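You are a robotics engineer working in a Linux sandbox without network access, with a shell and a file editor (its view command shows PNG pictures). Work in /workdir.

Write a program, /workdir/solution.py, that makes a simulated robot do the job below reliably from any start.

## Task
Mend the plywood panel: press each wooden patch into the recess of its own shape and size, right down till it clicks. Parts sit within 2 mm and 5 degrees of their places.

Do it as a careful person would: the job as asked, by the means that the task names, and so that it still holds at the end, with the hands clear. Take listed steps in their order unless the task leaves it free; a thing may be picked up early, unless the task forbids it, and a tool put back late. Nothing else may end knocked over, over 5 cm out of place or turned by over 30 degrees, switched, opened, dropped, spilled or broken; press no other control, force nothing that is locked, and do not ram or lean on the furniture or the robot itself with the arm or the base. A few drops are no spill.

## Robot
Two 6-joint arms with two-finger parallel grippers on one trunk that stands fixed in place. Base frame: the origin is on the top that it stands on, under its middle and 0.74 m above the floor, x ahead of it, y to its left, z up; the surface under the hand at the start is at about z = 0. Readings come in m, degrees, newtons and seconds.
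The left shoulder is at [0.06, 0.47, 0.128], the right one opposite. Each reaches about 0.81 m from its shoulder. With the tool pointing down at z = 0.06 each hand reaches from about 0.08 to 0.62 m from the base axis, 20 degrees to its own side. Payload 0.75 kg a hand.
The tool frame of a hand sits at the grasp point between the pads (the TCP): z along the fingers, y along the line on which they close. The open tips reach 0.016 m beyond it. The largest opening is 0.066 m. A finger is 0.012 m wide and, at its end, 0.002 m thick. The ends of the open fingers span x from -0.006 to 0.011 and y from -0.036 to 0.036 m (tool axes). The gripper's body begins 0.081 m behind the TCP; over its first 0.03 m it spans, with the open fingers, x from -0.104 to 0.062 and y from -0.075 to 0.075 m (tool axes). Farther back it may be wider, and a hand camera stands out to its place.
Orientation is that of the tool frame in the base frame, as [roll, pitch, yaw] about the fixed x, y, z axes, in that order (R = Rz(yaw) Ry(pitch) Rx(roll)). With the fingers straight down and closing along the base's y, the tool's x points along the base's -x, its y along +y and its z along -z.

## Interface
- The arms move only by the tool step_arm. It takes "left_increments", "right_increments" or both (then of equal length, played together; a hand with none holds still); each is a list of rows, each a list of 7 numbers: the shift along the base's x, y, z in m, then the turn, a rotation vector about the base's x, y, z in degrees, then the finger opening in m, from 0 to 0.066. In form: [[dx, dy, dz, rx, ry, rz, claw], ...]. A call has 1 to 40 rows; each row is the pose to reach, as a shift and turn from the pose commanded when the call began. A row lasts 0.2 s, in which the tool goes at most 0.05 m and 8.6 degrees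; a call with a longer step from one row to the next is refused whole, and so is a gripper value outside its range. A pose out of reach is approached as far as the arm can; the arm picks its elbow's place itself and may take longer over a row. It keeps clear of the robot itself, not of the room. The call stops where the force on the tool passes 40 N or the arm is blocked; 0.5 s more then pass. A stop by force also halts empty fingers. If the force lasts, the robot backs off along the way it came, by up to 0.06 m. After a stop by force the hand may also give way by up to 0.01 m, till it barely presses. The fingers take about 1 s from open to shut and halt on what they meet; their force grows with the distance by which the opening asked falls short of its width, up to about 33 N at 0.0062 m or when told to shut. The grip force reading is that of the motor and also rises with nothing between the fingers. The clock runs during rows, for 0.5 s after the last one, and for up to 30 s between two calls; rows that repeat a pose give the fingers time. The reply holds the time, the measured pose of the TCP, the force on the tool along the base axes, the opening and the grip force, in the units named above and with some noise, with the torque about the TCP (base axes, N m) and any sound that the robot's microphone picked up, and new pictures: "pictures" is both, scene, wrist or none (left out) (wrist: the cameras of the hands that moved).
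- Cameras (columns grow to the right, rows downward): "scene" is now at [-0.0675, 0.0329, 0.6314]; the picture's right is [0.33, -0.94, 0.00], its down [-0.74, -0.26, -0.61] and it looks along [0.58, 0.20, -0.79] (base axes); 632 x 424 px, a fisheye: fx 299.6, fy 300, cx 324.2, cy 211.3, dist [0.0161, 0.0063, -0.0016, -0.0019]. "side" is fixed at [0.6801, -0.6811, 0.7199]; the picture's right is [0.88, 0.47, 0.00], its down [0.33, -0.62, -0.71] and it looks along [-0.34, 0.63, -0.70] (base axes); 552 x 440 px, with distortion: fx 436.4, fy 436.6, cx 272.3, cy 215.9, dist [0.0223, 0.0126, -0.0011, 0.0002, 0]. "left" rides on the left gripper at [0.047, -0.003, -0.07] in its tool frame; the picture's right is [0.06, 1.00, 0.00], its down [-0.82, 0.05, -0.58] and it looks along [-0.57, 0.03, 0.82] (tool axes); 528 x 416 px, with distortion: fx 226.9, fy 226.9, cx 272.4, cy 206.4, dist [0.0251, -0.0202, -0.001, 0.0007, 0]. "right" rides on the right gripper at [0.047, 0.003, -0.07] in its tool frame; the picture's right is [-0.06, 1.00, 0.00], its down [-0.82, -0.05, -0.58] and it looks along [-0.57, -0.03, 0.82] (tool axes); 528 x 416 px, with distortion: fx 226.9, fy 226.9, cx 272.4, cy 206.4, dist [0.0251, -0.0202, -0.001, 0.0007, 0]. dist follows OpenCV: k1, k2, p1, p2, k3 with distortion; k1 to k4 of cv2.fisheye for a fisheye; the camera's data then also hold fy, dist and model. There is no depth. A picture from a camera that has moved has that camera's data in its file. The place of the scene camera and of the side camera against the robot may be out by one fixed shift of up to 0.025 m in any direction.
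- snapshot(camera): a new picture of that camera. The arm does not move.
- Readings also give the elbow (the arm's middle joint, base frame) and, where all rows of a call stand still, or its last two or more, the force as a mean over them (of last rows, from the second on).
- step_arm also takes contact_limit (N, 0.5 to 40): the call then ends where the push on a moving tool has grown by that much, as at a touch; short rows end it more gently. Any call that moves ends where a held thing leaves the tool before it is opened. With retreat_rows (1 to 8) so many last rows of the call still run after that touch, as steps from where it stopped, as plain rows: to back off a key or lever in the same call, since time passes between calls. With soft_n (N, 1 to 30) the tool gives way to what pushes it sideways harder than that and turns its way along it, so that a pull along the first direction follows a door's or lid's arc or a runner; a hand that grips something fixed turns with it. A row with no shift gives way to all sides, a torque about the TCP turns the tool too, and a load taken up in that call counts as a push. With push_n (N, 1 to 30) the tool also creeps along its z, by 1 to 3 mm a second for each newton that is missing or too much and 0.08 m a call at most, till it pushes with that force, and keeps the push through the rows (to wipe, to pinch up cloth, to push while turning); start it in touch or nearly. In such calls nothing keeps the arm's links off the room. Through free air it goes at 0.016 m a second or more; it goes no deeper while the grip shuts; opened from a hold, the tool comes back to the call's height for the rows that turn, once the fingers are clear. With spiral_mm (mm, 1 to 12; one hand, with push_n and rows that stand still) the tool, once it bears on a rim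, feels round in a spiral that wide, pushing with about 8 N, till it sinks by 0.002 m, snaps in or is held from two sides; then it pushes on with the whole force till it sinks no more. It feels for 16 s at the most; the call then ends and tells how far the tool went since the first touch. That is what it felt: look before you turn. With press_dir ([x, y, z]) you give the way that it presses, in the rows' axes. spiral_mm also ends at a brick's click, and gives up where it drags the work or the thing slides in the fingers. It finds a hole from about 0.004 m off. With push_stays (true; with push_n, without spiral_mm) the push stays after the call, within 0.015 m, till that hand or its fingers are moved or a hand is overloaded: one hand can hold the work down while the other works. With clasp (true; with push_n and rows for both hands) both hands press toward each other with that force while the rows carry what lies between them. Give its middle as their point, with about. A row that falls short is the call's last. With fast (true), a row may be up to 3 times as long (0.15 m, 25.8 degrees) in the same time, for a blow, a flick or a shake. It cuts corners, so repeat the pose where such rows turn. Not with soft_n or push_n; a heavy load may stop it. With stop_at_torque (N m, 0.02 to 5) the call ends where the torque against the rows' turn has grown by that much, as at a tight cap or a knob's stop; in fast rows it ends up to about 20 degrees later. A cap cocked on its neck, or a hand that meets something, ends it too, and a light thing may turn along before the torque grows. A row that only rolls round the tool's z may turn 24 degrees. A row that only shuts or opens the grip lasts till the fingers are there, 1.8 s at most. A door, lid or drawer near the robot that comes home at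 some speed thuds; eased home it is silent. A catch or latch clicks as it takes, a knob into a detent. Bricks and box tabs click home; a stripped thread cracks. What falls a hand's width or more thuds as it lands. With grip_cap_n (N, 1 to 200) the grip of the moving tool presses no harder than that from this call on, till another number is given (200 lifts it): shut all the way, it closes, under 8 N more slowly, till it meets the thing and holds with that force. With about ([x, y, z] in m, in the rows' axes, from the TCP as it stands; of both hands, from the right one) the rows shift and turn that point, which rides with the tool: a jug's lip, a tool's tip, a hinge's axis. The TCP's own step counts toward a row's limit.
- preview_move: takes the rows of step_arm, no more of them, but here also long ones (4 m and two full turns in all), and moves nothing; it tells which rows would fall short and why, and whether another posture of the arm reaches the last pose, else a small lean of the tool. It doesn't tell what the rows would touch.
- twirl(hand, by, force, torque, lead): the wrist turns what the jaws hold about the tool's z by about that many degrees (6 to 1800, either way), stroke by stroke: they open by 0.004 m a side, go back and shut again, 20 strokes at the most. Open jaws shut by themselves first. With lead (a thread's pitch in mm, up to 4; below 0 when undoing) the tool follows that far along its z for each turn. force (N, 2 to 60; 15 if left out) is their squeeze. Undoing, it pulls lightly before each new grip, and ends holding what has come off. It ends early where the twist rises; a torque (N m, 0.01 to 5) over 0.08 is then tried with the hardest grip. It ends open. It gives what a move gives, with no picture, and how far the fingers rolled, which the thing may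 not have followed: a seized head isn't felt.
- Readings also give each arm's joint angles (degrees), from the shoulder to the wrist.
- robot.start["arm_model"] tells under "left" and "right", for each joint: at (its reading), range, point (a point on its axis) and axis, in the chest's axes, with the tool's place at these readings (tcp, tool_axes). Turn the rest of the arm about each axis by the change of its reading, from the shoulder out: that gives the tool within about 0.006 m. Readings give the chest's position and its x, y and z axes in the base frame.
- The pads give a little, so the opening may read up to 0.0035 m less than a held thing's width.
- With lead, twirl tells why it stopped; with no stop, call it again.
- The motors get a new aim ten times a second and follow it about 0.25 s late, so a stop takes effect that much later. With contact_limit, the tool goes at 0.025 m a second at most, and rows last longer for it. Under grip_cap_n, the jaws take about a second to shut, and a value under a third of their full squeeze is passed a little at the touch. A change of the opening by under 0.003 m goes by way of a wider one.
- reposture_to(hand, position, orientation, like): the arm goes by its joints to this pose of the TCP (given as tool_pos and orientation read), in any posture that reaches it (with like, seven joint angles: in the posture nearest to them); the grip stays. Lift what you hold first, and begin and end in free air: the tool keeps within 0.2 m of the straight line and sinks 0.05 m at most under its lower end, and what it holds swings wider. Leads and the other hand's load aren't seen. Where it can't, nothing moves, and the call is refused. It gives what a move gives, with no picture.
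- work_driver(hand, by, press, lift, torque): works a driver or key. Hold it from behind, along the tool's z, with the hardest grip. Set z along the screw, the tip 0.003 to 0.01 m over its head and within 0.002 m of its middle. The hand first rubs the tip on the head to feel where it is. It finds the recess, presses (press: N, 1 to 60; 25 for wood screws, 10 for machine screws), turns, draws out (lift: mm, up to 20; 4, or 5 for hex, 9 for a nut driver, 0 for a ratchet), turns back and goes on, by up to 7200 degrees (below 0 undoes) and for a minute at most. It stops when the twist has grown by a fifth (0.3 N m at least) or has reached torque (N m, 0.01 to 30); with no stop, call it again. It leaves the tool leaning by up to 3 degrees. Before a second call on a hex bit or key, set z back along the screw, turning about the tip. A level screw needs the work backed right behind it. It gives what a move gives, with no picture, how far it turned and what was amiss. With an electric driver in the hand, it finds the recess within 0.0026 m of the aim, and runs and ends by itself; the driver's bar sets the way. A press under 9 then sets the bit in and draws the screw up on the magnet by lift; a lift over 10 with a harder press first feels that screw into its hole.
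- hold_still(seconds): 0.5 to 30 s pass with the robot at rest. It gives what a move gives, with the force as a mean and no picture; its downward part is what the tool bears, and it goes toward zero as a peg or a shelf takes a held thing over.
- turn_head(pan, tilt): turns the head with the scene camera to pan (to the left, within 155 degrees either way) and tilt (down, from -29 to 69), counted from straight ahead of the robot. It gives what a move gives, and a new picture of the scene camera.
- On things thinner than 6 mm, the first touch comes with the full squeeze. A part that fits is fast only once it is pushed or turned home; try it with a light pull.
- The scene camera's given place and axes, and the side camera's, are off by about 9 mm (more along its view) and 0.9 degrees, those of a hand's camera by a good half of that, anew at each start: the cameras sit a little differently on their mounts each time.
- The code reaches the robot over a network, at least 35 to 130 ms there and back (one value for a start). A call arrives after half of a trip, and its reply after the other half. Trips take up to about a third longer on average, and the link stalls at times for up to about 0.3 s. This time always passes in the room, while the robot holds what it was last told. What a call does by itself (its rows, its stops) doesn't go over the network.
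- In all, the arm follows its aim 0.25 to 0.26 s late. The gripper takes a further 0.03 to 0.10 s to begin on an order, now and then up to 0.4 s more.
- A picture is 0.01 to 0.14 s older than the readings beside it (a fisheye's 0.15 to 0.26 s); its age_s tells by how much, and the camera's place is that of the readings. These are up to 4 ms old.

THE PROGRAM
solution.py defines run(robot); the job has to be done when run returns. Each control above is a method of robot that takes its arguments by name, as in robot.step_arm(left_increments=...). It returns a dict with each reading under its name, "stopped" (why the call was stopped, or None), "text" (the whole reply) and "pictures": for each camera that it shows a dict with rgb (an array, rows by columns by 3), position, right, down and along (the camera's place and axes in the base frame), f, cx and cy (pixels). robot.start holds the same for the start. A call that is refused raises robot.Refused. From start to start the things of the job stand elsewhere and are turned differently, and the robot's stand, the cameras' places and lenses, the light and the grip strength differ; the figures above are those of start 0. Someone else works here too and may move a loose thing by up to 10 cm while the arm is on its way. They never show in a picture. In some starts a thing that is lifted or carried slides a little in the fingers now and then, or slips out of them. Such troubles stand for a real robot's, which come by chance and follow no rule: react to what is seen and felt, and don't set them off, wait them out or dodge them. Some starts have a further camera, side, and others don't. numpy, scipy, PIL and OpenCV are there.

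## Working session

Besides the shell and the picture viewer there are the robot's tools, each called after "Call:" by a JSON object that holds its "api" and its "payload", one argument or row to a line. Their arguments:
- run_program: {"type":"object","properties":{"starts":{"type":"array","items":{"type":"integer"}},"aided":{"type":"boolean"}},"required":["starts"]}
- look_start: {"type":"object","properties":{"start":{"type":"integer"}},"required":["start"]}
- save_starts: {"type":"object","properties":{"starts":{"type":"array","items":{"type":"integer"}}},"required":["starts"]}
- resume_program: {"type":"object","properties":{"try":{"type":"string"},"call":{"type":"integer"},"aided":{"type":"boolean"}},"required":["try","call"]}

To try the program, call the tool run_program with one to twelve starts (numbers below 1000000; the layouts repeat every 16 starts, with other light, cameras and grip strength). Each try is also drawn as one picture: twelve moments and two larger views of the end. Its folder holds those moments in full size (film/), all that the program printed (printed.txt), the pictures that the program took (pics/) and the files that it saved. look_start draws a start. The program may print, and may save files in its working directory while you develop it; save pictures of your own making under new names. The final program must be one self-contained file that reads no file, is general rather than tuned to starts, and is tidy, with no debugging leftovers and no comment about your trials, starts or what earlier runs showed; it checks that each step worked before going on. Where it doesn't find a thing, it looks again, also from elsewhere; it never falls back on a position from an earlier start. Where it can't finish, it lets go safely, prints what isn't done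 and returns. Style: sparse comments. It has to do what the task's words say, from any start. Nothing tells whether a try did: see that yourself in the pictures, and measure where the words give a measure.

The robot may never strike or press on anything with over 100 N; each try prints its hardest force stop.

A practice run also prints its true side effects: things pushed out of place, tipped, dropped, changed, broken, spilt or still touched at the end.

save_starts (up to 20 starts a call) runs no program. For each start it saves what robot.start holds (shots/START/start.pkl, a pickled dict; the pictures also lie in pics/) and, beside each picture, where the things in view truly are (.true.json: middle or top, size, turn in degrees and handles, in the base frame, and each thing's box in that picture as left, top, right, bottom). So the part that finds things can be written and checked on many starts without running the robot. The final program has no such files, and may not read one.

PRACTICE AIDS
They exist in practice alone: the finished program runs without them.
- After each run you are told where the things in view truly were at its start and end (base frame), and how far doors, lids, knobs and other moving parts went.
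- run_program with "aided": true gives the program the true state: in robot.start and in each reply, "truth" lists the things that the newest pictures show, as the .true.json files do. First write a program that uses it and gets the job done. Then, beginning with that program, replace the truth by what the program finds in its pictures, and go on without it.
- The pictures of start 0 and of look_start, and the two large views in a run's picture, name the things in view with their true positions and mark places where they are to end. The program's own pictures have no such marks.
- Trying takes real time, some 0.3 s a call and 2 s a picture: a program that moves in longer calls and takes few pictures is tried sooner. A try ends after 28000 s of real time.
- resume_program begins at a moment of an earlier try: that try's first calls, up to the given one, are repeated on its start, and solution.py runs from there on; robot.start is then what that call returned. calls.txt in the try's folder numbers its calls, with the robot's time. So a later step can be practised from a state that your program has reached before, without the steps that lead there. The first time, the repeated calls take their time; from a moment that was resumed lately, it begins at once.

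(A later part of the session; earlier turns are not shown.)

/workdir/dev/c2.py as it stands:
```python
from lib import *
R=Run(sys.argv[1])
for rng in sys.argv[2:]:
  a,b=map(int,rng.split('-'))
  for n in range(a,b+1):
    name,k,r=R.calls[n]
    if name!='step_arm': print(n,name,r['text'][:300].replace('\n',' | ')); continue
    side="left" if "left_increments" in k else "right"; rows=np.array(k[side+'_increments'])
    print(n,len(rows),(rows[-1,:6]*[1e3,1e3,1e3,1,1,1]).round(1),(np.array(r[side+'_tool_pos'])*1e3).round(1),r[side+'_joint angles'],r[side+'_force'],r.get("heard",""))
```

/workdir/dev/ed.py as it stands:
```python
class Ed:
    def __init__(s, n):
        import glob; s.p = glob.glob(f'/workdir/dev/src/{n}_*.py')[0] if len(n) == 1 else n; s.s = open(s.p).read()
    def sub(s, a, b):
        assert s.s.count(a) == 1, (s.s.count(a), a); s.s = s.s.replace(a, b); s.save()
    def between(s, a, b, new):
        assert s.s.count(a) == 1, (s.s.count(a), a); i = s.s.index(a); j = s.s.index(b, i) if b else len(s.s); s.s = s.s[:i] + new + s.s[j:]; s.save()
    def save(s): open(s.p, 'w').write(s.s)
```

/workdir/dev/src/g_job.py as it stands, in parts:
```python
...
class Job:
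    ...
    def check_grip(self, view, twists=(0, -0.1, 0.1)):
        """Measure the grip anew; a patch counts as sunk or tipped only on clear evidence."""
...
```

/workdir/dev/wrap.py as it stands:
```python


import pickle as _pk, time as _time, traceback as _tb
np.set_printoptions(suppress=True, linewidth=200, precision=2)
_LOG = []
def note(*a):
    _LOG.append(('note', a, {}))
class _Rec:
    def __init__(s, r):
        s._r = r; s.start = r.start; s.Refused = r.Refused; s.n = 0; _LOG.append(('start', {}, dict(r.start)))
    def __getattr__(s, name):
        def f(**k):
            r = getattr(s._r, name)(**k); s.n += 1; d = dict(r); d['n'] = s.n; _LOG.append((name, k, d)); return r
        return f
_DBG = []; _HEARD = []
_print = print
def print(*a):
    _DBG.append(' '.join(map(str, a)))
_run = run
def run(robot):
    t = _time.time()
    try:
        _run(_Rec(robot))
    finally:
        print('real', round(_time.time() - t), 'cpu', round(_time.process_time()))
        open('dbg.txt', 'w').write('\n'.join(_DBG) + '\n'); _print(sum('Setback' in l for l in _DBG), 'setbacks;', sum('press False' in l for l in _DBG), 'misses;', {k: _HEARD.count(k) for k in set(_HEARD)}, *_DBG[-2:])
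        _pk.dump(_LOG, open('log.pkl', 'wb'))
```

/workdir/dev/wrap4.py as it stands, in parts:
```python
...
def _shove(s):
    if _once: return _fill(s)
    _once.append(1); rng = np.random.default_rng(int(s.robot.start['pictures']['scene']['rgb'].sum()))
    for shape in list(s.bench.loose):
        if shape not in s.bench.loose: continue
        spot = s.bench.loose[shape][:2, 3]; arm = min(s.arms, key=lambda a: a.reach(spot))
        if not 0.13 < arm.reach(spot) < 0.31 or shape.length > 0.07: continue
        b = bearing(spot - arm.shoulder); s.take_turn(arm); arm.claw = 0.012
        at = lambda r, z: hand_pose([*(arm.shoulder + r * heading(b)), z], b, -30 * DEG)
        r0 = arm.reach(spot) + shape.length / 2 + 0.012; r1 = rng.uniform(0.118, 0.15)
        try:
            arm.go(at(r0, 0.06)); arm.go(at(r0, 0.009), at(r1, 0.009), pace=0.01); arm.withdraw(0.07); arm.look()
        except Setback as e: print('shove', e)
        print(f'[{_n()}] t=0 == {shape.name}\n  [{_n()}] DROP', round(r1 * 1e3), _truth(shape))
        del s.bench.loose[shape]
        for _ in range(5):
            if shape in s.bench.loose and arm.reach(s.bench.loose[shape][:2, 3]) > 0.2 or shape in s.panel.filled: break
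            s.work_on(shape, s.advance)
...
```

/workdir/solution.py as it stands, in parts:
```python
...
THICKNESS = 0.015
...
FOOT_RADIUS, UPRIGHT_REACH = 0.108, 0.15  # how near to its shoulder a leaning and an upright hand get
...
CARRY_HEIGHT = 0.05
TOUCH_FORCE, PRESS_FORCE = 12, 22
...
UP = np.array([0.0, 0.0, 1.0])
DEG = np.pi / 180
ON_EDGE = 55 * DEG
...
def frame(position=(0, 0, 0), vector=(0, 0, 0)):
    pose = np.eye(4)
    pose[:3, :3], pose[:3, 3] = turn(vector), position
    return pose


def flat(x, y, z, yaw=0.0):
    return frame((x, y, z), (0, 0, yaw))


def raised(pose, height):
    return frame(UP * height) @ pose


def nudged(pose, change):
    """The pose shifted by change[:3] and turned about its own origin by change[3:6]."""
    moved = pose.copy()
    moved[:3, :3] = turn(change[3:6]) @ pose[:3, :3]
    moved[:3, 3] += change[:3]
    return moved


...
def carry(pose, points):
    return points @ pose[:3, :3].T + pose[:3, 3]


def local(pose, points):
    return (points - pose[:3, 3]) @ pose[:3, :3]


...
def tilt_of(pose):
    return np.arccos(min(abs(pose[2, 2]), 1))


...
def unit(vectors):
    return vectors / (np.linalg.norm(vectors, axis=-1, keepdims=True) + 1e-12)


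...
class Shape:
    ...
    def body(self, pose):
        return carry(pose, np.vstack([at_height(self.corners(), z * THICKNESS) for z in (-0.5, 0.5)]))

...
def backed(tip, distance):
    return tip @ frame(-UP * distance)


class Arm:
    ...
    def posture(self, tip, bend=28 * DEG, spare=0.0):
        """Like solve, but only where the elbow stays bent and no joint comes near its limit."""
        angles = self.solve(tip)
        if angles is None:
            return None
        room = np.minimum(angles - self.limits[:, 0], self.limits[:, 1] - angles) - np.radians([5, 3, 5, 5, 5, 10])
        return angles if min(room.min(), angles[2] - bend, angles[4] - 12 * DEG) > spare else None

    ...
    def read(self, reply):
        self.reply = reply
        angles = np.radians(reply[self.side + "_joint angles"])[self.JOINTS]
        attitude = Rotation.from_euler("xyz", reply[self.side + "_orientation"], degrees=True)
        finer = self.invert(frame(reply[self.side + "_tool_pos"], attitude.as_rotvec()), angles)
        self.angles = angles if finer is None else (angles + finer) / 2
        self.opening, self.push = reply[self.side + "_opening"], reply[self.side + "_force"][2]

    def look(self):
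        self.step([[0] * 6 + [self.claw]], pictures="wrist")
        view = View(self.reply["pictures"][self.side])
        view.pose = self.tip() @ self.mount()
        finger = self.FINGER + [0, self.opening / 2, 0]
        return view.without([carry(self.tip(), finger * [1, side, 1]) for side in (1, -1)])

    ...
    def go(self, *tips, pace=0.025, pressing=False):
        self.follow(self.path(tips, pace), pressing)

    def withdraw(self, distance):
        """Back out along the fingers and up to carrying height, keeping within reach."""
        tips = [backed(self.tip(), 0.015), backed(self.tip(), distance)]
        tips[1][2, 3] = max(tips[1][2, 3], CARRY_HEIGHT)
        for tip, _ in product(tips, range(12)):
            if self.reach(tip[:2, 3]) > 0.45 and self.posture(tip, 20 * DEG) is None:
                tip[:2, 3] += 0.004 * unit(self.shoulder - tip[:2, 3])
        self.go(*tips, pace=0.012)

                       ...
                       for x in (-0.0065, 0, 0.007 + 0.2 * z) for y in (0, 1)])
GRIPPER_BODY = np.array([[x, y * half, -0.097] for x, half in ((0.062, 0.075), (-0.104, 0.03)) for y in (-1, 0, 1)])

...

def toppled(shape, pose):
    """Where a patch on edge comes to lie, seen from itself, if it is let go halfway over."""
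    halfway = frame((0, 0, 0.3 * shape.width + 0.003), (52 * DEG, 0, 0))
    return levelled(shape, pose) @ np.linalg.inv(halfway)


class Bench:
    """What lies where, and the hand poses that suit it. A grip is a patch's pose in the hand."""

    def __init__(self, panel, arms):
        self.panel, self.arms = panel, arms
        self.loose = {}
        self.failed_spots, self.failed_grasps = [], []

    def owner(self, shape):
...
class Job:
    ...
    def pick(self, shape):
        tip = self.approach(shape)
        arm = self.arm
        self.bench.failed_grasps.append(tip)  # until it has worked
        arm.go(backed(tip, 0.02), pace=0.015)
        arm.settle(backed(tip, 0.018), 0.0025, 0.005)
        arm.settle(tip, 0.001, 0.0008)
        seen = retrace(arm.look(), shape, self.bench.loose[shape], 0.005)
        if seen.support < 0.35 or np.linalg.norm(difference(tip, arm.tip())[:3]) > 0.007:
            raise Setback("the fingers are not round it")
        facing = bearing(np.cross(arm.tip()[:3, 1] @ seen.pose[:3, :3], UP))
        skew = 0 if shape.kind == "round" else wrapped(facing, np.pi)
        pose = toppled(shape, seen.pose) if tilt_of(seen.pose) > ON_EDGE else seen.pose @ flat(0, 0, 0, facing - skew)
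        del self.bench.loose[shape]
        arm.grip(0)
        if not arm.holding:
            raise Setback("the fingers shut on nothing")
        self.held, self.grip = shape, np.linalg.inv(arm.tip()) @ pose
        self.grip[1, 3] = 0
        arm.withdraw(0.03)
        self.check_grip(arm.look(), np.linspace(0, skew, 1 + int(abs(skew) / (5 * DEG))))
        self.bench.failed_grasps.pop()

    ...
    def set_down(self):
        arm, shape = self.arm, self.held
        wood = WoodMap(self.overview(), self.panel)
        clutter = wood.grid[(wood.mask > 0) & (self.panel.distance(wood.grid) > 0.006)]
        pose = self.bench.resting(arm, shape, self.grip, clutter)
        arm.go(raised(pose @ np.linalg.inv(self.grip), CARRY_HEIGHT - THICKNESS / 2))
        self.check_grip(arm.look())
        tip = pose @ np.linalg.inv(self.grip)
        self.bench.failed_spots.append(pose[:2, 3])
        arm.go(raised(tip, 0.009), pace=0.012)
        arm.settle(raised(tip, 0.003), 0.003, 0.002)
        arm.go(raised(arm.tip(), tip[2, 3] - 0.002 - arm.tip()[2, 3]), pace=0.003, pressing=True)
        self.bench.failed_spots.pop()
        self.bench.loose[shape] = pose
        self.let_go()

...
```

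```bash
cd /workdir/dev; python3 story.py 024_start8 "small boat"; python3 story.py 024_start3 "small butterfly"; python3 story.py 024_start1 "tiny boat" | head -40
```

```text
|38
 [38] DROP 140 T[0.123, -0.373, 0.008] yaw -87.0 tilt 0
|38
 [38] SEARCH
 [40] seen small boat 0.94, large boat 0.89, large butterfly 0.89, large round 0.91, medium boat 0.85, tiny boat 0.84, small butterfly 0.83, medium ro
 [41] grasp right patch [ 158.1 -351.3 7.5 0. 0. 92.5] r 0.114 lean -36 open 54 [ 60. 1. 143. -2. 71. -3.] 0.3s
 [43] seen small boat 0.87
 [43] inspect True T[0.123, -0.373, 0.008] yaw -87.0 tilt 0
 [44] grasp right patch [ 158.4 -350.2 7.8 -0. 0. 92.5] r 0.115 lean -36 open 54 [ 61. 1. 143. -2. 71. -3.] 0.3s
 [46] settle None 1 [ 0.51 0.61 0.17 0.01 -0.06 -0.21]
 [48] shut 0.0249 seen 0.86 [ 0.5 1.3 0.1 -33.7 0.2 35.3] z 7.2
 [50] grip [ -3.7 -1.8 -2.9 -33.7 0.2 7.8] [0.23, 0.24, 0.29] SLID 0.0241 T[0.131, -0.363, 0.047] yaw -113.0 tilt 50
 [52] rest [ 175. 0. 7.5 0. 0. -119.8] 0.1s
 [55] grip [ -5.3 -2.2 -4. -33.7 0.2 4.1] [0.27, 0.25, 0.29] SLID 0.0241 T[0.14, -0.023, 0.049] yaw 59.0 tilt 50
Setback with the small boat patch: stopped in row 9 (right hand): the force on the tool passed its limit at 40 N (the readings are from after the stop
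 [77] rest [130. -80. 7.5 0. 0. 85. ] 0.9s
 [80] grip [ -3.8 -1.5 -3. -33.7 0.2 -3.6] [0.18, 0.21, 0.25] SLID 0.0245 T[0.094, -0.097, 0.049] yaw -104.0 tilt 55
|66
 [66] DROP 144 T[0.162, 0.416, 0.008] yaw -33.0 tilt 0
|66
 [66] SEARCH
 [68] seen large butterfly 0.90, large boat 0.87, medium boat 0.86, tiny boat 0.78, large round 0.74, small round 0.75, small butterfly 0.69, medium r
 [76] grasp left patch [173.2 430. 7.5 0. -0. 142.9] r 0.115 lean -36 open 54 [ 26. 1. 143. 3. 70. 3.] 0.5s
 [78] seen small butterfly 0.90
 [78] inspect True T[0.162, 0.416, 0.008] yaw -33.0 tilt 0
 [79] grasp left patch [174. 430.4 8.3 0. 0. 145.4] r 0.111 lean -36 open 42 [ 30. 1. 144. 1. 70. 0.] 0.2s
 [81] settle None 1 [-0.48 0.15 0.53 -0.13 0.08 -0.29]
 [83] shut 0.0182 seen 0.9 [ 2. -0.4 -1.3 -33.7 -0. -179.9] z 6.9
Setback with the small butterfly patch: stopped in row 6 (left hand): the held thing left the tool; the commanded pose is now the measured one
|88
 [88] SEARCH
 [90] seen large butterfly 0.89, large boat 0.87, medium boat 0.86, tiny boat 0.81, large round 0.73, small round 0.75, medium round 0.70, small butte
 [90] CHANGES [[217.0, 449.0]]
 [93] seen 
 [95] TILTED 0.85 [ 213.9 443.7 15.4 -6.9 56.8 -173.2] tilt 86
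 [96] inspect True T[0.201, 0.43, 0.015] yaw 8.0 tilt 90
 [97] grasp left patch [ 213.9 443.7 15.4 -6.9 56.8 -173.2] r 0.143 lean -36 open 34 [ 4. 3. 138. 10. 73. 10.] 0.1s
 [99] seen 
 [101] TILTED 0.66 [ 213.7 443.4 19.1 -6.4 56.4 -173.4] tilt 82
 [102] inspect True T[0.201, 0.43, 0.015] yaw 8.0 tilt 90
 [103] grasp left patch [ 213.7 443.4 19.1 -6.4 56.4 -173.4] r 0.143 lean -36 open 38 [ 4. 2. 138. 10. 74. 10.] 0.1s
 [105] settle None 1 [ 0.04 -0.11 -0.04 0.06 -0.26 -0.24]
 [107] shut 0.0143 seen 0.78 [ 0.1 0.4 0.6 -5. 56.7 -179.3] z 19.5
 [109] grip [ 4.4 0. -5.4 -20.5 -45.1 -179.5] [0.7, 0.73, 0.79] 0.0143 T[0.218, 0.432, 0.045] yaw 8.0 tilt 90
 [131] rest [130. 40. 7.5 0. 0. 116.8] 1.1s
 [133] grip [ 4.4 0. -5.4 -20.5 -45.1 -179.5] [0.7, 0.73, 0.79] 0.0143 T[0.13, 0.027, 0.048] yaw -62.0 tilt 142
Setback with the small butterfly patch: stopped in row 7 (left hand): the force on the tool passed its limit at 40 N (the readings are from after the 
 [154] rest [115. 100. 7.5 0. 0. 115.6] 0.9s
 [156] grip [ 4.4 0. -5.4 -20.5 -45.1 -179.5] [0.7, 0.73, 0.79] 0.0143 T[0.113, 0.085, 0.055] yaw -63.0 tilt 143
Setback: stopped in row 6 (left hand): the force on the tool passed its limit at 45 N (the readings are from after the stop); the commanded pose is no
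 [202] rest [ 70. 140. 7.5 0. 0. 88.8] 2.1s
 [204] grip [ 4.4 0. -5.4 -20.5 -45.1 -179.5] [0.7, 0.73, 0.79] 0.0143 T[0.068, 0.123, 0.054] yaw -90.0 tilt 143
|64
 [64] DROP 122 T[0.148, 0.406, 0.008] yaw -178.0 tilt 0
|64
 [64] SEARCH
 [66] seen medium boat 0.95, small butterfly 0.97, small boat 0.94, large boat 0.91, large butterfly 0.88, large round 0.85, small round 0.82, medium 
 [105] grasp left patch [162.6 411.4 7.5 -0. 0. 1.7] r 0.126 lean -36 open 46 [ 30. 3. 142. 5. 72. -0.] 1.6s
 [107] seen tiny boat 0.95
 [107] inspect True T[0.148, 0.406, 0.008] yaw -178.0 tilt 0
 [118] grasp left patch [160.3 412.1 7.5 0. 0. 2.5] r 0.116 lean -36 open 50 [ 35. 1. 144. 2. 72. -3.] 0.5s
 [122] settle None 3 [-0.23 0.98 -0.27 0.96 1.6 -0.29]
 [124] shut 0.0183 seen 0.83 [ -2.3 -0.5 -3.1 -35.3 -0.2 47.2] z 6.4
Setback with the tiny boat patch: stopped in row 6 (left hand): the held thing left the tool; the commanded pose is now the measured one
|129
 [129] SEARCH
 [131] seen small butterfly 0.97, medium boat 0.94, small boat 0.95, large boat 0.91, large butterfly 0.88, large round 0.85, small round 0.82, medium
 [133] grasp left patch [166.1 395.1 7.5 -0. -0. 141.3] r 0.126 lean -36 open 38 [ 38. 3. 142. 3. 72. -2.] 0.2s
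 [135] seen 
 [137] TILTED 0.69 [164.6 394. 13.4 32.7 46. 146.2] tilt 80
 [138] inspect True T[0.153, 0.388, 0.01] yaw 146.0 tilt 90
 [139] grasp left patch [164.6 394. 13.4 32.7 46. 146.2] r 0.125 lean -36 open 38 [ 37. 1. 141. 4. 74. -0.] 0.1s
 [144] settle None 4 [-0.6 -0.19 -0.21 -0.39 0.05 0.1 ]
 [146] shut 0.0143 seen 0.75 [ 0.7 1.1 1.2 -5.9 56.3 -178.3] z 14.2
 [148] grip [ 4.1 0. -3.4 -20.7 -45.3 179.7] [0.68, 0.68, 0.69] 0.0143 T[0.167, 0.377, 0.046] yaw 145.0 tilt 90
 [167] rest [ 85. 120. 7.5 0. 0. 112.7] 0.9s
 [169] grip [ 4.1 0. -3.4 -20.7 -45.3 179.7] [0.68, 0.68, 0.69] 0.0143 T[0.075, 0.114, 0.051] yaw 110.0 tilt 143
Setback with the tiny boat patch: stopped in row 4 (left hand): the force on the tool passed its limit at 47 N (the readings are from after the stop);
 [209] rest [ 70. 60. 7.5 0. 0. 110.2] 1.8s
 [211] grip [ 4.1 0. -3.4 -20.7 -45.3 179.7] [0.68, 0.68, 0.69] 0.0143 T[0.061, 0.055, 0.052] yaw 107.0 tilt 143
Setback: stopped in row 6 (left hand): the force on the tool passed its limit at 40 N (the readings are from after the stop); the commanded pose is no
 [256] rest [ 70. 180. 7.5 0. 0. 90.3] 2.1s
 [258] grip [ 4.1 0. -3.4 -20.7 -45.3 179.7] [0.68, 0.68, 0.69] 0.0143 T[0.06, 0.174, 0.055] yaw 87.0 tilt 143
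Setback: stopped in row 6 (left hand): the force on the tool passed its limit at 44 N (the readings are from after the stop); the commanded pose is no
 [274] rest [130. 100. 7.5 0. 0. -60.6] 0.5s
 [276] grip [ 4.1 0. -3.4 -20.7 -45.3 179.7] [0.68, 0.68, 0.69] 0.0143 T[0.118, 0.093, 0.053] yaw -63.0 tilt 143
Setback: stopped in row 5 (left hand): the force on the tool passed its limit at 40 N (the readings are from after the stop); the commanded pose is no
|92
 [92] DROP 148 T[0.096, 0.191, 0.008] yaw -30.0 tilt 0
|92
 [92] SEARCH
 [94] seen large butterfly 0.91, small butterfly 0.91, large round 0.90, tiny boat 0.88, large boat 0.82, medium boat 0.83, small round 0.85, medium r
```

```bash
cd /workdir/dev; python3 c2.py 24.3 80-85 132-136 155-159 | cut -c1-170; python3 c2.py 24.8 46-50 54-60| cut -c1-170; python3 c4.py 24.3 82,83,133 1 2>&1 | tail -1; cat c4.py
```

```text
80 5 [-33.3  12.5 -42.2   0.4   0.4  -8.1] [175.2 398.4  35. ] [30.2, -0.6, 0.0, 140.6, 1.1, 74.8, 0.3] [4.1, -1.4, 6.8] 
81 3 [-10.1   7.5 -15.7   0.1  -0.1   0.3] [164.8 405.5  19.2] [30.2, 0.5, 0.0, 143.9, 1.0, 70.2, 0.0] [1.8, -2.4, 6.6] 
82 1 [0. 0. 0. 0. 0. 0.] [164.6 405.6  19.1] [30.2, 0.5, 0.0, 144.0, 1.0, 70.2, 0.0] [2.7, -2.2, 6.8] 
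83 1 [0. 0. 0. 0. 0. 0.] [164.5 406.   19.1] [30.2, 0.5, 0.0, 144.0, 0.9, 70.2, 0.1] [5.5, -3.8, 7.1] 
84 6 [ 18.9 -12.8  46.   -1.1  -1.2  -0.8] [179.2 396.2  55.1] [30.6, -3.8, 0.0, 138.5, 0.8, 79.6, 0.2] [2.8, -0.6, 7.7] 
85 1 [0. 0. 0. 0. 0. 0.] [179.2 396.2  54.9] [30.7, -3.7, 0.0, 138.5, 0.8, 79.5, 0.2] [1.9, -0.8, 6.2] 
132 20 [ -88.6 -410.9    2.2  -50.2   24.   -66.5] [144.1  20.3  62.1] [62.1, 50.3, 0.0, 62.1, 45.9, 108.7, -15.7] [-10.7, 20.5, 2.9] 
133 1 [0. 0. 0. 0. 0. 0.] [144.1  20.2  62.1] [62.1, 50.3, 0.0, 62.1, 45.9, 108.7, -15.7] [-10.1, 20.6, 2.1] 
134 4 [ -2.    0.5 -36.5   0.1  -0.1  -0.1] [143.8  17.4  48.6] [62.2, 51.6, 0.0, 62.2, 45.7, 107.0, -16.6] [3.8, -1.4, 25.2] 
135 11 [  0.   -0.1 -27.3   0.   -0.1   0.1] [143.9  16.3  47.9] [62.3, 51.5, 0.0, 62.2, 45.7, 106.7, -15.9] [-1.2, 2.4, -0.6] 
136 1 [0. 0. 0. 0. 0. 0.] [143.9  16.3  47.9] [62.3, 51.5, 0.0, 62.2, 45.7, 106.7, -15.9] [-0.8, 2.3, -0.1] 
155 5 [-44.7  66.6   8.4  -2.   -0.6  -2.4] [127.   76.6  67.7] [61.0, 38.7, 0.0, 83.2, 42.7, 102.5, -25.0] [10.0, -17.3, -4.7] 
156 1 [0. 0. 0. 0. 0. 0.] [126.9  76.7  67.7] [61.0, 38.7, 0.0, 83.2, 42.7, 102.5, -25.0] [9.8, -17.4, -5.7] 
157 5 [ -1.7   2.4 -50.9   2.3   0.8  -0.1] [125.2  75.6  46.2] [61.3, 40.7, 0.0, 83.7, 42.2, 100.1, -26.0] [2.7, -1.6, 26.6] 
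158 10 [  0.1  -0.1 -26.6   0.1  -0.1   0.1] [125.   74.4  46. ] [61.3, 40.7, 0.0, 83.7, 42.3, 99.7, -25.1] [-4.0, 5.5, -0.1] 
159 1 [0. 0. 0. 0. 0. 0.] [125.   74.4  46.1] [61.4, 40.7, 0.0, 83.7, 42.3, 99.7, -25.1] [-2.2, 5.7, 0.6] 
46 4 [ -5.6 -11.9 -15.7  -0.    0.3   0. ] [ 127.  -362.    20.2] [60.4, 1.3, 0.0, 142.8, -1.5, 71.1, -2.8] [-0.5, 2.6, 7.9] 
47 1 [0. 0. 0. 0. 0. 0.] [ 126.9 -362.2   20.1] [60.4, 1.3, 0.0, 142.9, -1.5, 71.1, -2.8] [0.1, 2.6, 7.4] 
48 1 [0. 0. 0. 0. 0. 0.] [ 127.3 -363.5   19.4] [60.0, 1.4, 0.0, 143.1, -1.6, 70.8, -3.3] [0.2, 2.2, 5.1] 
49 6 [11.5 18.3 46.4  1.4 -0.6 -0.1] [ 135.6 -350.8   59.2] [59.9, -3.2, 0.0, 137.4, -1.6, 81.4, -3.7] [0.1, 0.9, -14.4] 
50 1 [0. 0. 0. 0. 0. 0.] [ 135.7 -350.6   59.5] [59.9, -3.2, 0.0, 137.4, -1.6, 81.5, -3.7] [0.9, 1.5, -14.1] 
54 5 [-35.5  44.4  -6.7   1.3  -7.5  22.5] [129.4 -31.2  64.6] [89.7, 9.4, 0.0, 119.8, -47.5, 27.1, -108.0] [-0.1, -12.8, 2.9] 
55 1 [0. 0. 0. 0. 0. 0.] [129.3 -30.9  64.7] [89.7, 9.4, 0.0, 119.7, -47.5, 27.1, -108.0] [0.3, -11.7, 2.9] 
56 4 [  0.4  -7.7 -37.9  -1.    0.3   2.5] [128.1 -28.7  43. ] [89.0, 12.0, 0.0, 121.8, -55.5, 21.6, -102.1] [-4.5, -4.1, 17.6] 
57 9 [ -1.    0.2 -22.6   0.    0.2   0.2] [128.4 -24.1  41.4] [89.0, 12.5, 0.0, 122.9, -66.3, 19.5, -90.9] [-0.4, -2.4, 1.2] 
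58 1 [0. 0. 0. 0. 0. 0.] [128.3 -24.1  41.4] [89.0, 12.5, 0.0, 122.9, -66.1, 19.5, -91.0] [0.6, -1.1, 0.0] 
59 5 [-10.2 -17.7  32.5   1.1  -0.2   0. ] [118.4 -40.1  65.9] [90.8, 6.7, 0.0, 125.1, -58.5, 22.1, -97.5] [0.7, 14.0, -6.6] 
60 snapshot taken
from lib import *
R=Run(sys.argv[1]); ims=[];lab=[]
for n in map(int,sys.argv[2].split(',')):
    p=R.calls[n][2]['pictures']; ims+= [x['rgb'] for x in p.values()]; lab+=[n]*len(p)
sheet(ims,'c4.png',cols=min(3,len(ims)),scale=float(sys.argv[3]) if sys.argv[3:] else 0.8,labels=lab)
```

```bash
cd /workdir/dev; python3 - <<'E'
from ed import Ed
f=Ed('f')
f.sub('''GRIPPER_BODY = np.array([[x, y * half, -0.097] for x, half in ((0.062, 0.075), (-0.104, 0.03)) for y in (-1, 0, 1)])''','''GRIPPER_BODY = np.array(list(product((0.062, -0.104), (-0.075, 0, 0.075), [-0.097])))''')
f.between('def toppled(','class Bench','''def toppled(shape, pose, tip):
    """Where a patch pinched on edge comes to lie, seen from the hand, if that rolls halfway over and lets go."""
    lying = tip @ frame(vector=(0, np.pi, 0)) @ frame(vector=(-52 * DEG, 0, 0))
    lying[:3, 3] = pose[:3, 3]
    return lying @ frame(UP * (local(lying, shape.body(pose))[:, 2].min() + 0.003))


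''')
g=Ed('g')
g.sub('''        pose = toppled(shape, seen.pose) if tilt_of(seen.pose) > ON_EDGE else seen.pose @ flat(0, 0, 0, facing - skew)
''','''        on_edge = tilt_of(seen.pose) > ON_EDGE
        pose = toppled(shape, seen.pose, arm.tip()) if on_edge else seen.pose @ flat(0, 0, 0, facing - skew)
''')
g.sub('''        arm.go(raised(arm.tip(), tip[2, 3] - 0.002 - arm.tip()[2, 3]), pace=0.003, pressing=True)
''','''        if arm.push < TOUCH_FORCE:
            arm.go(raised(arm.tip(), tip[2, 3] - 0.002 - arm.tip()[2, 3]), pace=0.003, pressing=True)
''')
e=Ed('e')
e.between('''        """Back out along the fingers and up''','''        self.go(*tips, pace=0.012)''','''        """Back out along the fingers and up to carrying height, off the foot and within reach."""
        tips = [backed(self.tip(), 0.015), backed(self.tip(), distance)]
        tips[1][2, 3] = max(tips[1][2, 3], CARRY_HEIGHT)
        for tip, _ in product(tips, range(12)):
            reach, outward = self.reach(tip[:2, 3]), unit(tip[:2, 3] - self.shoulder)
            if reach < UPRIGHT_REACH:
                tip[:2, 3] += 0.004 * outward
            elif reach > 0.45 and self.posture(tip, 20 * DEG) is None:
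                tip[:2, 3] -= 0.004 * outward
''')
s=open('wrap4.py').read()
s=s.replace("if not 0.13 < arm.reach(spot) < 0.31 or shape.length > 0.07: continue","if not 0.13 < arm.reach(spot) < 0.25: continue").replace("rng.uniform(0.118, 0.15)","rng.uniform(0.118, 0.135) + 0.008 * (shape.kind == 'round')")
open('wrap4.py','w').write(s)
E
cat src/[a-g]_*.py wrap.py wrap2.py wrap4.py > ../solution.py
```

```text
(no output)
```

Call:
{"api": "run_program", "payload": {
  "starts": [1,3,8,7],
  "aided": true
}}

```text
start 1: the program ran to its end; ended at 221 s after 174 calls; force stops 0; side effects: none; picture: runs/025_start1/film.png
truly, at the start (base frame, m): large boat patch middle [0.524, -0.346, 0.008], turned -51.0 degrees; small round patch middle [0.221, -0.409, 0.008], turned -159.0 degrees; small butterfly patch middle [0.337, 0.427, 0.008], turned 37.0 degrees; tiny boat patch middle [0.185, 0.358, 0.008], turned 178.0 degrees; large round patch middle [0.508, 0.395, 0.008], turned 80.0 degrees; medium round patch middle [0.386, -0.532, 0.008], turned 56.0 degrees; small boat patch middle [0.389, -0.382, 0.008], turned 97.0 degrees; medium boat patch middle [0.562, 0.246, 0.008], turned -178.0 degrees; large butterfly patch middle [0.309, 0.32, 0.008], turned -30.0 degrees; plywood panel middle [0.3, -0.03, 0.009], turned -90.0 degrees
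truly, at the end (base frame, m): large boat patch middle [0.524, -0.346, 0.008], turned -51.0 degrees; small round patch middle [0.378, 0.028, 0.02], turned -7.0 degrees; small butterfly patch middle [0.337, 0.427, 0.008], turned 37.0 degrees; tiny boat patch middle [0.126, 0.415, 0.008], turned 152.0 degrees; large round patch middle [0.508, 0.395, 0.008], turned 80.0 degrees; medium round patch middle [0.386, -0.532, 0.008], turned 56.0 degrees; small boat patch middle [0.389, -0.382, 0.008], turned 97.0 degrees; medium boat patch middle [0.562, 0.246, 0.008], turned -178.0 degrees; large butterfly patch middle [0.309, 0.32, 0.008], turned -30.0 degrees; taped trimmings bundle middle [0.66, -0.55, 0.02], turned -89.0 degrees
5 setbacks; 0 misses; {'snap': 1} Not done: the large boat patch is not home; the medium boat patch is not home; the small boat patch is not home; the tiny boat patch is not home; the large butterfly patch is not home; the small butterfly patch is not home; the large round patch is not home; the medium round patch is not home real 245 cpu 46

start 3: the program ran to its end; ended at 179 s after 97 calls; force stops 0; side effects: none; picture: runs/025_start3/film.png
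truly, at the start (base frame, m): large boat patch middle [0.425, -0.566, 0.008], turned -175.0 degrees; small round patch middle [0.156, -0.38, 0.008], turned 176.0 degrees; small butterfly patch middle [0.198, 0.394, 0.008], turned -29.0 degrees; tiny boat patch middle [0.232, 0.239, 0.008], turned -25.0 degrees; large round patch middle [0.409, 0.283, 0.008], turned -20.0 degrees; medium round patch middle [0.332, -0.591, 0.008], turned 14.0 degrees; small boat patch middle [0.353, -0.42, 0.008], turned 140.0 degrees; medium boat patch middle [0.578, 0.186, 0.008], turned -106.0 degrees; large butterfly patch middle [0.413, 0.2, 0.008], turned -151.0 degrees; plywood panel middle [0.35, -0.13, 0.009], turned -90.0 degrees
truly, at the end (base frame, m): large boat patch middle [0.425, -0.566, 0.008], turned -175.0 degrees; small round patch middle [0.428, -0.072, 0.02], turned -159.0 degrees; small butterfly patch middle [0.156, 0.006, 0.008], turned 81.0 degrees; tiny boat patch middle [0.232, 0.239, 0.008], turned -25.0 degrees; large round patch middle [0.409, 0.283, 0.008], turned -20.0 degrees; medium round patch middle [0.332, -0.591, 0.008], turned 14.0 degrees; small boat patch middle [0.353, -0.42, 0.008], turned 140.0 degrees; medium boat patch middle [0.578, 0.186, 0.008], turned -106.0 degrees; large butterfly patch middle [0.413, 0.2, 0.008], turned -151.0 degrees; plywood panel middle [0.35, -0.13, 0.009], turned -90.0 degrees
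0 setbacks; 0 misses; {'snap': 1} Not done: the large boat patch is not home; the medium boat patch is not home; the small boat patch is not home; the tiny boat patch is not home; the large butterfly patch is not home; the small butterfly patch is not home; the large round patch is not home; the medium round patch is not home real 180 cpu 12

start 8: the program ran to its end; ended at 377 s after 305 calls; force stops 0; side effects: none; picture: runs/025_start8/film.png
truly, at the start (base frame, m): large boat patch middle [0.371, -0.398, 0.008], turned 7.0 degrees; small round patch middle [0.228, -0.352, 0.008], turned -89.0 degrees; small butterfly patch middle [0.204, 0.407, 0.008], turned -49.0 degrees; tiny boat patch middle [0.129, 0.293, 0.008], turned -91.0 degrees; large round patch middle [0.331, 0.314, 0.008], turned 174.0 degrees; medium round patch middle [0.486, -0.527, 0.008], turned -101.0 degrees; small boat patch middle [0.141, -0.357, 0.008], turned -112.0 degrees; medium boat patch middle [0.471, 0.343, 0.008], turned 155.0 degrees; large butterfly patch middle [0.238, 0.289, 0.008], turned 134.0 degrees; plywood panel middle [0.3, -0.03, 0.009], turned -90.0 degrees
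truly, at the end (base frame, m): large boat patch middle [0.371, -0.398, 0.008], turned 7.0 degrees; small round patch middle [0.095, -0.113, 0.008], turned -46.0 degrees; small butterfly patch middle [0.116, 0.073, 0.008], turned -65.0 degrees; tiny boat patch middle [0.125, -0.043, 0.008], turned 79.0 degrees; large round patch middle [0.331, 0.314, 0.008], turned 174.0 degrees; medium round patch middle [0.486, -0.527, 0.008], turned -101.0 degrees; small boat patch middle [0.111, -0.417, 0.008], turned -117.0 degrees; medium boat patch middle [0.471, 0.343, 0.008], turned 155.0 degrees; large butterfly patch middle [0.238, 0.289, 0.008], turned 134.0 degrees; taped trimmings bundle middle [0.66, -0.55, 0.02], turned -89.0 degrees
5 setbacks; 0 misses; {} Not done: the large boat patch is not home; the medium boat patch is not home; the small boat patch is not home; the tiny boat patch is not home; the large butterfly patch is not home; the small butterfly patch is not home; the large round patch is not home; the medium round patch is not home; the small round patch is not home real 374 cpu 35

start 7: the program ran to its end; ended at 186 s after 132 calls; force stops 7, the hardest at 54 N; side effects: none; picture: runs/025_start7/film.png
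truly, at the start (base frame, m): large boat patch middle [0.435, -0.441, 0.008], turned -84.0 degrees; small round patch middle [0.176, -0.482, 0.008], turned -12.0 degrees; small butterfly patch middle [0.13, 0.357, 0.008], turned -50.0 degrees; tiny boat patch middle [0.276, 0.242, 0.008], turned 70.0 degrees; large round patch middle [0.332, 0.355, 0.008], turned 57.0 degrees; medium round patch middle [0.353, -0.553, 0.008], turned 102.0 degrees; small boat patch middle [0.345, -0.436, 0.008], turned -150.0 degrees; medium boat patch middle [0.59, 0.179, 0.008], turned 25.0 degrees; large butterfly patch middle [0.369, 0.232, 0.008], turned -130.0 degrees; plywood panel middle [0.35, -0.13, 0.009], turned -90.0 degrees
truly, at the end (base frame, m): large boat patch middle [0.435, -0.441, 0.008], turned -84.0 degrees; small round patch middle [0.176, -0.482, 0.008], turned -12.0 degrees; small butterfly patch middle [0.179, 0.08, 0.008], turned -54.0 degrees; tiny boat patch middle [0.276, 0.242, 0.008], turned 70.0 degrees; large round patch middle [0.332, 0.355, 0.008], turned 57.0 degrees; medium round patch middle [0.353, -0.553, 0.008], turned 102.0 degrees; small boat patch middle [0.345, -0.436, 0.008], turned -150.0 degrees; medium boat patch middle [0.59, 0.179, 0.008], turned 25.0 degrees; large butterfly patch middle [0.369, 0.232, 0.008], turned -130.0 degrees; plywood panel middle [0.35, -0.13, 0.009], turned -90.0 degrees
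7 setbacks; 0 misses; {'thud': 1} Not done: the large boat patch is not home; the medium boat patch is not home; the small boat patch is not home; the tiny boat patch is not home; the large butterfly patch is not home; the small butterfly patch is not home; the large round patch is not home; the medium round patch is not home; the small round patch is not home real 202 cpu 14
```

```bash
cd /workdir/dev; python3 story.py 025; grep -h DROP ../runs/025_*/dbg.txt
```

```text
start1 tiny boat |38 DROP(z8 t0) |38 !the fingers shut on no |128 chg1 !no hand can get at it |132 chg1 !no hand can get at it |135 chg1 !no hand can get at it |138 chg1 !no hand can get at it
start1 small round |145 DROP(z8 t0) |145 CLICK
start3 small butterfly |38 DROP(z8 t0) |38 chg1 T0.66/z8/t0(z8 t0)(z8 t0) rest
start3 small round |71 DROP(z8 t0) |71 CLICK
start7 small butterfly |38 DROP(z8 t0) |38 rest !the force on the tool  rest !the force on the tool  rest !the force on the tool  rest !the force on the tool  !the force on the tool  !the force on the tool  !the force on the tool  |109 chg0 !THUD rest
start8 small boat |38 DROP(z8 t0) |38 !the held thing left th |62 !no hand can get at it |89 !no hand can get at it |115 chg1 T0.44/z8/t0(z8 t0) !it is nowhere to be se |150 !the fingers shut on no
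start8 tiny boat |176 DROP(z8 t0) |176 rest
start8 small butterfly |208 DROP(z8 t0) |208 rest
start8 small round |266 DROP(z8 t0) |266 rest
  [38] DROP 126 T[0.144, 0.407, 0.008] yaw -165.0 tilt 0
  [145] DROP 141 T[0.178, -0.425, 0.008] yaw -161.0 tilt 0
  [38] DROP 120 T[0.149, 0.425, 0.008] yaw -35.0 tilt 0
  [71] DROP 142 T[0.207, -0.429, 0.008] yaw -175.0 tilt 0
  [38] DROP 120 T[0.108, 0.398, 0.008] yaw -59.0 tilt 0
  [38] DROP 130 T[0.119, -0.383, 0.008] yaw -82.0 tilt 0
  [176] DROP 122 T[0.082, 0.354, 0.008] yaw -96.0 tilt 0
  [208] DROP 133 T[0.158, 0.439, 0.008] yaw -67.0 tilt 0
  [266] DROP 135 T[0.157, -0.403, 0.008] yaw -102.0 tilt 0
```

```bash
cd /workdir/dev; python3 story.py 025_start7 "small butterfly" | cut -c1-150;  python3 c2.py 25.7 44-60 | cut -c1-150; python3 story.py 025_start8 "small boat" | head -14; python3 c2.py 25.8 55-59 | cut -c1-150
```

```text
|38
 [38] DROP 120 T[0.108, 0.398, 0.008] yaw -59.0 tilt 0
|38
 [38] SEARCH
 [40] seen large boat 0.92, large butterfly 0.91, medium boat 0.90, small boat 0.79, small round 0.82, large round 0.79, tiny boat 0.75, medium round 
 [64] grasp left patch [104.6 398. 7.4 -0. 0. 119.6] r 0.114 lean -36 open 50 [ 64. 1. 143. -3. 71. -6.] 0.9s
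 [66] seen small butterfly 0.68
 [66] inspect True T[0.108, 0.398, 0.008] yaw -59.0 tilt 0
 [69] grasp left patch [103.9 397.4 7.9 -0. 0.1 121.1] r 0.112 lean -36 open 50 [ 58. 1. 143. 0. 71. -3.] 0.1s
 [72] settle None 2 [-0.09 0.56 -0.47 0.09 0.28 -0.02]
 [74] shut 0.0286 seen 0.72 [-20.6 -0.3 -14.7 -34. -0.2 179.9] z 7.5
 [76] grip [-12.5 0.2 -19.2 -50.4 -0.4 -0.9] [0.36, 0.38, 0.75] SLID 0.0286 T[0.132, 0.359, 0.037] yaw -58.0 tilt 25
 [78] rest [145. 20. 7.5 0. 0. 81. ] 0.1s
 [80] grip [-12.4 0.1 -19.1 -50.4 -0.4 -2.5] [0.64, 0.63, 0.63] SLID 0.0286 T[0.15, 0.018, 0.046] yaw 82.0 tilt 1
Setback with the small butterfly patch: stopped in row 4 (left hand): the force on the tool passed its limit at 40 N (the readings are from after the 
 [87] rest [160. -40. 7.5 0. 0. 81.4] 0.2s
 [89] grip [-12.4 0.1 -19.2 -50.4 -0.5 -2. ] [0.67, 0.67, 0.69] 0.0286 T[0.166, -0.041, 0.053] yaw 83.0 tilt 0
Setback: stopped in row 5 (left hand): the force on the tool passed its limit at 40 N (the readings are from after the stop); the commanded pose is no
 [96] rest [100. -60. 7.5 0. 0. 74.6] 0.2s
 [98] grip [-12.4 -0.6 -19.2 -50.4 -0.5 2.1] [0.64, 0.65, 0.65] SLID 0.0286 T[0.105, -0.061, 0.053] yaw 76.0 tilt 0
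Setback: stopped in row 4 (left hand): the force on the tool passed its limit at 40 N (the readings are from after the stop); the commanded pose is no
 [103] rest [115. 80. 7.5 0. 0. 78.4] 0.0s
 [105] grip [-12.3 -0.5 -19.2 -50.4 -0.5 1.2] [0.67, 0.69, 0.69] 0.0286 T[0.119, 0.077, 0.051] yaw 78.0 tilt 0
Setback: stopped in row 5 (left hand): the force on the tool passed its limit at 46 N (the readings are from after the stop); the commanded pose is no
Setback: stopped in row 4 (left hand): the force on the tool passed its limit at 40 N (the readings are from after the stop); the commanded pose is no
Setback: stopped in row 4 (left hand): the force on the tool passed its limit at 54 N (the readings are from after the stop); the commanded pose is no
Setback: stopped in row 3 (left hand): the force on the tool passed its limit at 44 N (the readings are from after the stop); the commanded pose is no
|109
 [109] SEARCH
 [111] seen large boat 0.92, medium boat 0.91, large butterfly 0.90, large round 0.83, small boat 0.79, small round 0.82, tiny boat 0.77, medium round
 [111] CHANGES []
 [111] seen 
 [112] HEARD thud
 [113] seen small butterfly 0.67
 [113] grasp left patch [334.5 474. 7.5 -0. -0. 2.5] r 0.281 lean 0 open 38 [ -1. 0. 132. 1. 47. -0.] 0.1s
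 [115] seen small butterfly 0.92, large round 0.76
 [115] inspect True T[0.34, 0.471, 0.008] yaw 3.0 tilt 0
 [115] grasp left patch [334.7 472.9 7.4 0. -0. 3. ] r 0.281 lean 0 open 38 [ -1. 0. 132. 1. 47. 0.] 0.1s
 [117] settle None 1 [-0.75 0.4 -0.29 0.14 0.15 0.35]
 [119] shut 0.0181 seen 0.9 [-1.7 0.7 0.4 -0.4 -0.2 0.8] z 7.4
 [121] grip [-1.5 -0.1 0.4 -0.3 -0.2 0.3] [0.68, 0.69, 0.7] 0.0181 T[0.339, 0.47, 0.048] yaw 4.0 tilt 0
 [123] rest [175. 80. 7.5 0. 0. -53.2] 0.0s
 [125] grip [-1.5 0.1 0.5 -0.2 -0.2 0.4] [0.67, 0.65, 0.66] 0.0181 T[0.182, 0.08, 0.05] yaw -53.0 tilt 0
Not done: the large boat patch is not home; the medium boat patch is not home; the small boat patch is not home; the tiny boat patch is not home; the 
real 202 cpu 14

44 preview_move left hand would fall short: row 12, 13 (row 12: the arm would meet the robot's body; short by 0.008 m and 0.0 degrees; no clear postur
45 preview_move left hand would fall short: row 13 (row 13: the arm would meet the robot's body; short by 0.003 m and 0.0 degrees; no clear posture re
46 preview_move left hand would fall short: row 11, 12, 13 (row 11: the arm would meet the robot's body; short by 0.006 m and 0.0 degrees; no clear po
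47 preview_move left hand would fall short: row 13 (row 13: the arm would meet the robot's body; short by 0.007 m and 0.0 degrees; no clear posture re
48 preview_move left hand would fall short: row 11, 12, 13 (row 11: the arm would meet the robot's body; short by 0.01 m and 0.0 degrees; no clear pos
49 preview_move left hand would fall short: row 12, 13 (row 12: the arm would meet the robot's body; short by 0.003 m and 0.0 degrees; no clear postur
50 preview_move left hand would fall short: row 12, 13 (row 12: the arm would meet the robot's body; short by 0.009 m and 0.0 degrees; no clear postur
51 preview_move left hand would fall short: row 11, 12, 13 (row 11: the arm would meet the robot's body; short by 0.005 m and 0.0 degrees; no clear po
52 preview_move left hand would fall short: row 13 (row 13: the arm would meet the robot's body; short by 0.003 m and 0.0 degrees; no clear posture re
53 preview_move left hand would fall short: row 11, 12, 13 (row 11: the arm would meet the robot's body; short by 0.009 m and 0.0 degrees; no clear po
54 preview_move left hand would fall short: row 13 (row 13: the arm would meet the robot's body; short by 0.01 m and 0.0 degrees; no clear posture rea
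55 preview_move left hand would fall short: row 11, 12, 13 (row 11: the arm would meet the robot's body; short by 0.003 m and 0.0 degrees; no clear po
56 preview_move left hand would fall short: row 13 (row 13: the arm would meet the robot's body; short by 0.01 m and 0.0 degrees; no clear posture rea
57 preview_move left hand would fall short: row 12, 13 (row 12: the arm would meet the robot's body; short by 0.006 m and 0.0 degrees; no clear postur
58 preview_move left hand would fall short: row 11, 12, 13 (row 11: the arm would meet the robot's body; short by 0.005 m and 0.0 degrees; no clear po
59 preview_move left hand would fall short: row 14 (row 14: the arm would meet the robot's body; short by 0.006 m and 0.0 degrees; no clear posture re
60 preview_move left hand would fall short: row 11, 12, 13 (row 11: the arm would meet the robot's body; short by 0.007 m and 0.0 degrees; no clear po
|38
 [38] DROP 130 T[0.119, -0.383, 0.008] yaw -82.0 tilt 0
|38
 [38] SEARCH
 [40] seen small boat 0.94, large boat 0.89, large round 0.92, large butterfly 0.89, medium boat 0.88, tiny boat 0.87, small butterfly 0.80, medium ro
 [50] grasp right patch [ 153.7 -360.9 7.5 0. -0. 98.7] r 0.116 lean -36 open 58 [ 58. 1. 143. -1. 71. -2.] 0.6s
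 [52] seen small boat 0.91
 [52] inspect True T[0.119, -0.383, 0.008] yaw -82.0 tilt 0
 [53] grasp right patch [ 154.1 -359.9 8. -0. 0.1 98.7] r 0.11 lean -36 open 58 [ 58. 0. 144. -1. 71. -2.] 0.2s
 [55] settle None 1 [-0.46 -0.22 -0.01 -0.19 -0.02 -0.06]
 [57] shut 0.0146 seen 0.86 [ -2.5 0.8 -2.4 -33.9 -0.1 45.5] z 7.5
Setback with the small boat patch: stopped in row 4 (right hand): the held thing left the tool; the commanded pose is now the measured one
|62
 [62] SEARCH
55 4 [ -6.9 -11.5 -15.8  -0.    0.3   0.4] [ 125.3 -368.8   20.4] [58.2, 0.5, 0.0, 144.0, -0.7, 70.9, -1.8] [0.7, 2.9, 7.8] 
56 1 [0. 0. 0. 0. 0. 0.] [ 125.2 -369.1   20.3] [58.2, 0.6, 0.0, 144.1, -0.7, 70.8, -1.8] [0.3, 2.7, 7.7] 
57 1 [0. 0. 0. 0. 0. 0.] [ 125.5 -369.7   19.9] [58.2, 0.6, 0.0, 144.2, -0.8, 70.9, -1.8] [2.2, 5.2, 10.9] 
58 8 [27.4 41.7 47.3  1.  -0.9  0.2] [ 133.6 -357.5   23.9] [58.1, 2.6, 0.0, 140.6, -0.9, 73.1, -2.2] [4.9, 9.7, -5.2] 
59 1 [0. 0. 0. 0. 0. 0.] [ 132.8 -358.8   23.4] [58.1, 2.6, 0.0, 140.9, -0.9, 73.0, -2.2] [6.3, 11.3, -6.0] 
```

```bash
cd /workdir/dev; python3 - <<'E'
from ed import Ed
f=Ed('f')
f.sub('class Bench:','''def laying(shape, pose, grip):
    """The fingertip pose that lays a held patch on the table, as flat as the gripper's body allows."""
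    tip = pose @ np.linalg.inv(grip)
    while carry(tip, GRIPPER_BODY)[:, 2].min() < 0.015 and tilt_of(tip) > 10 * DEG:
        tip = nudged(tip, np.r_[0, 0, 0, 2 * DEG * unit(np.cross(UP, tip[:3, 2]))])
        tip = raised(tip, -shape.body(tip @ grip)[:, 2].min())
    return tip


class Bench:''')
f.sub('''                tip = pose @ np.linalg.inv(grip)
                if (arm.posture''','''                tip = laying(shape, pose, grip)
                if (arm.posture''')
g=Ed('g')
g.sub('''        arm.go(raised(pose @ np.linalg.inv(self.grip), CARRY_HEIGHT - THICKNESS / 2))
        self.check_grip(arm.look())
        tip = pose @ np.linalg.inv(self.grip)
''','''        arm.go(raised(laying(shape, pose, self.grip), CARRY_HEIGHT - THICKNESS / 2))
        self.check_grip(arm.look())
        tip = laying(shape, pose, self.grip)
''')
g.between('''        corners = self.held.body(arm.tip() @ self.grip)
''','''        self.bench.loose[self.held] = arm.tip() @ self.grip''','''        start = arm.tip()
        for depth in np.arange(0, self.held.body(start @ self.grip)[:, 2].min(), 0.004):
            if arm.push < TOUCH_FORCE:
                arm.go(raised(start, -depth), pressing=True)
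''')
g.sub('lower the held patch where it is and let go','lower the held patch where it is till it touches, and let go')
E
cat src/[a-g]_*.py wrap.py wrap2.py wrap4.py > ../solution.py; sed -n '/def put_away/,/def work_on/p' src/g_job.py
```

```text
    def put_away(self):
        """As a last resort, lower the held patch where it is till it touches, and let go."""
        arm = self.arm
        start = arm.tip()
        for depth in np.arange(0, self.held.body(start @ self.grip)[:, 2].min(), 0.004):
            if arm.push < TOUCH_FORCE:
                arm.go(raised(start, -depth), pressing=True)
        self.bench.loose[self.held] = arm.tip() @ self.grip
        self.let_go()

    def work_on(self, shape, step, *arguments):
```

```bash
cd /workdir/dev; python3 - <<'E'
from ed import Ed
g=Ed('g')
g.sub('''        arm = self.arm
        start = arm.tip()
''','''        arm, start = self.arm, self.arm.tip()
''')
E
cat src/[a-g]_*.py wrap.py wrap2.py wrap4.py > ../solution.py
```

```text
(no output)
```

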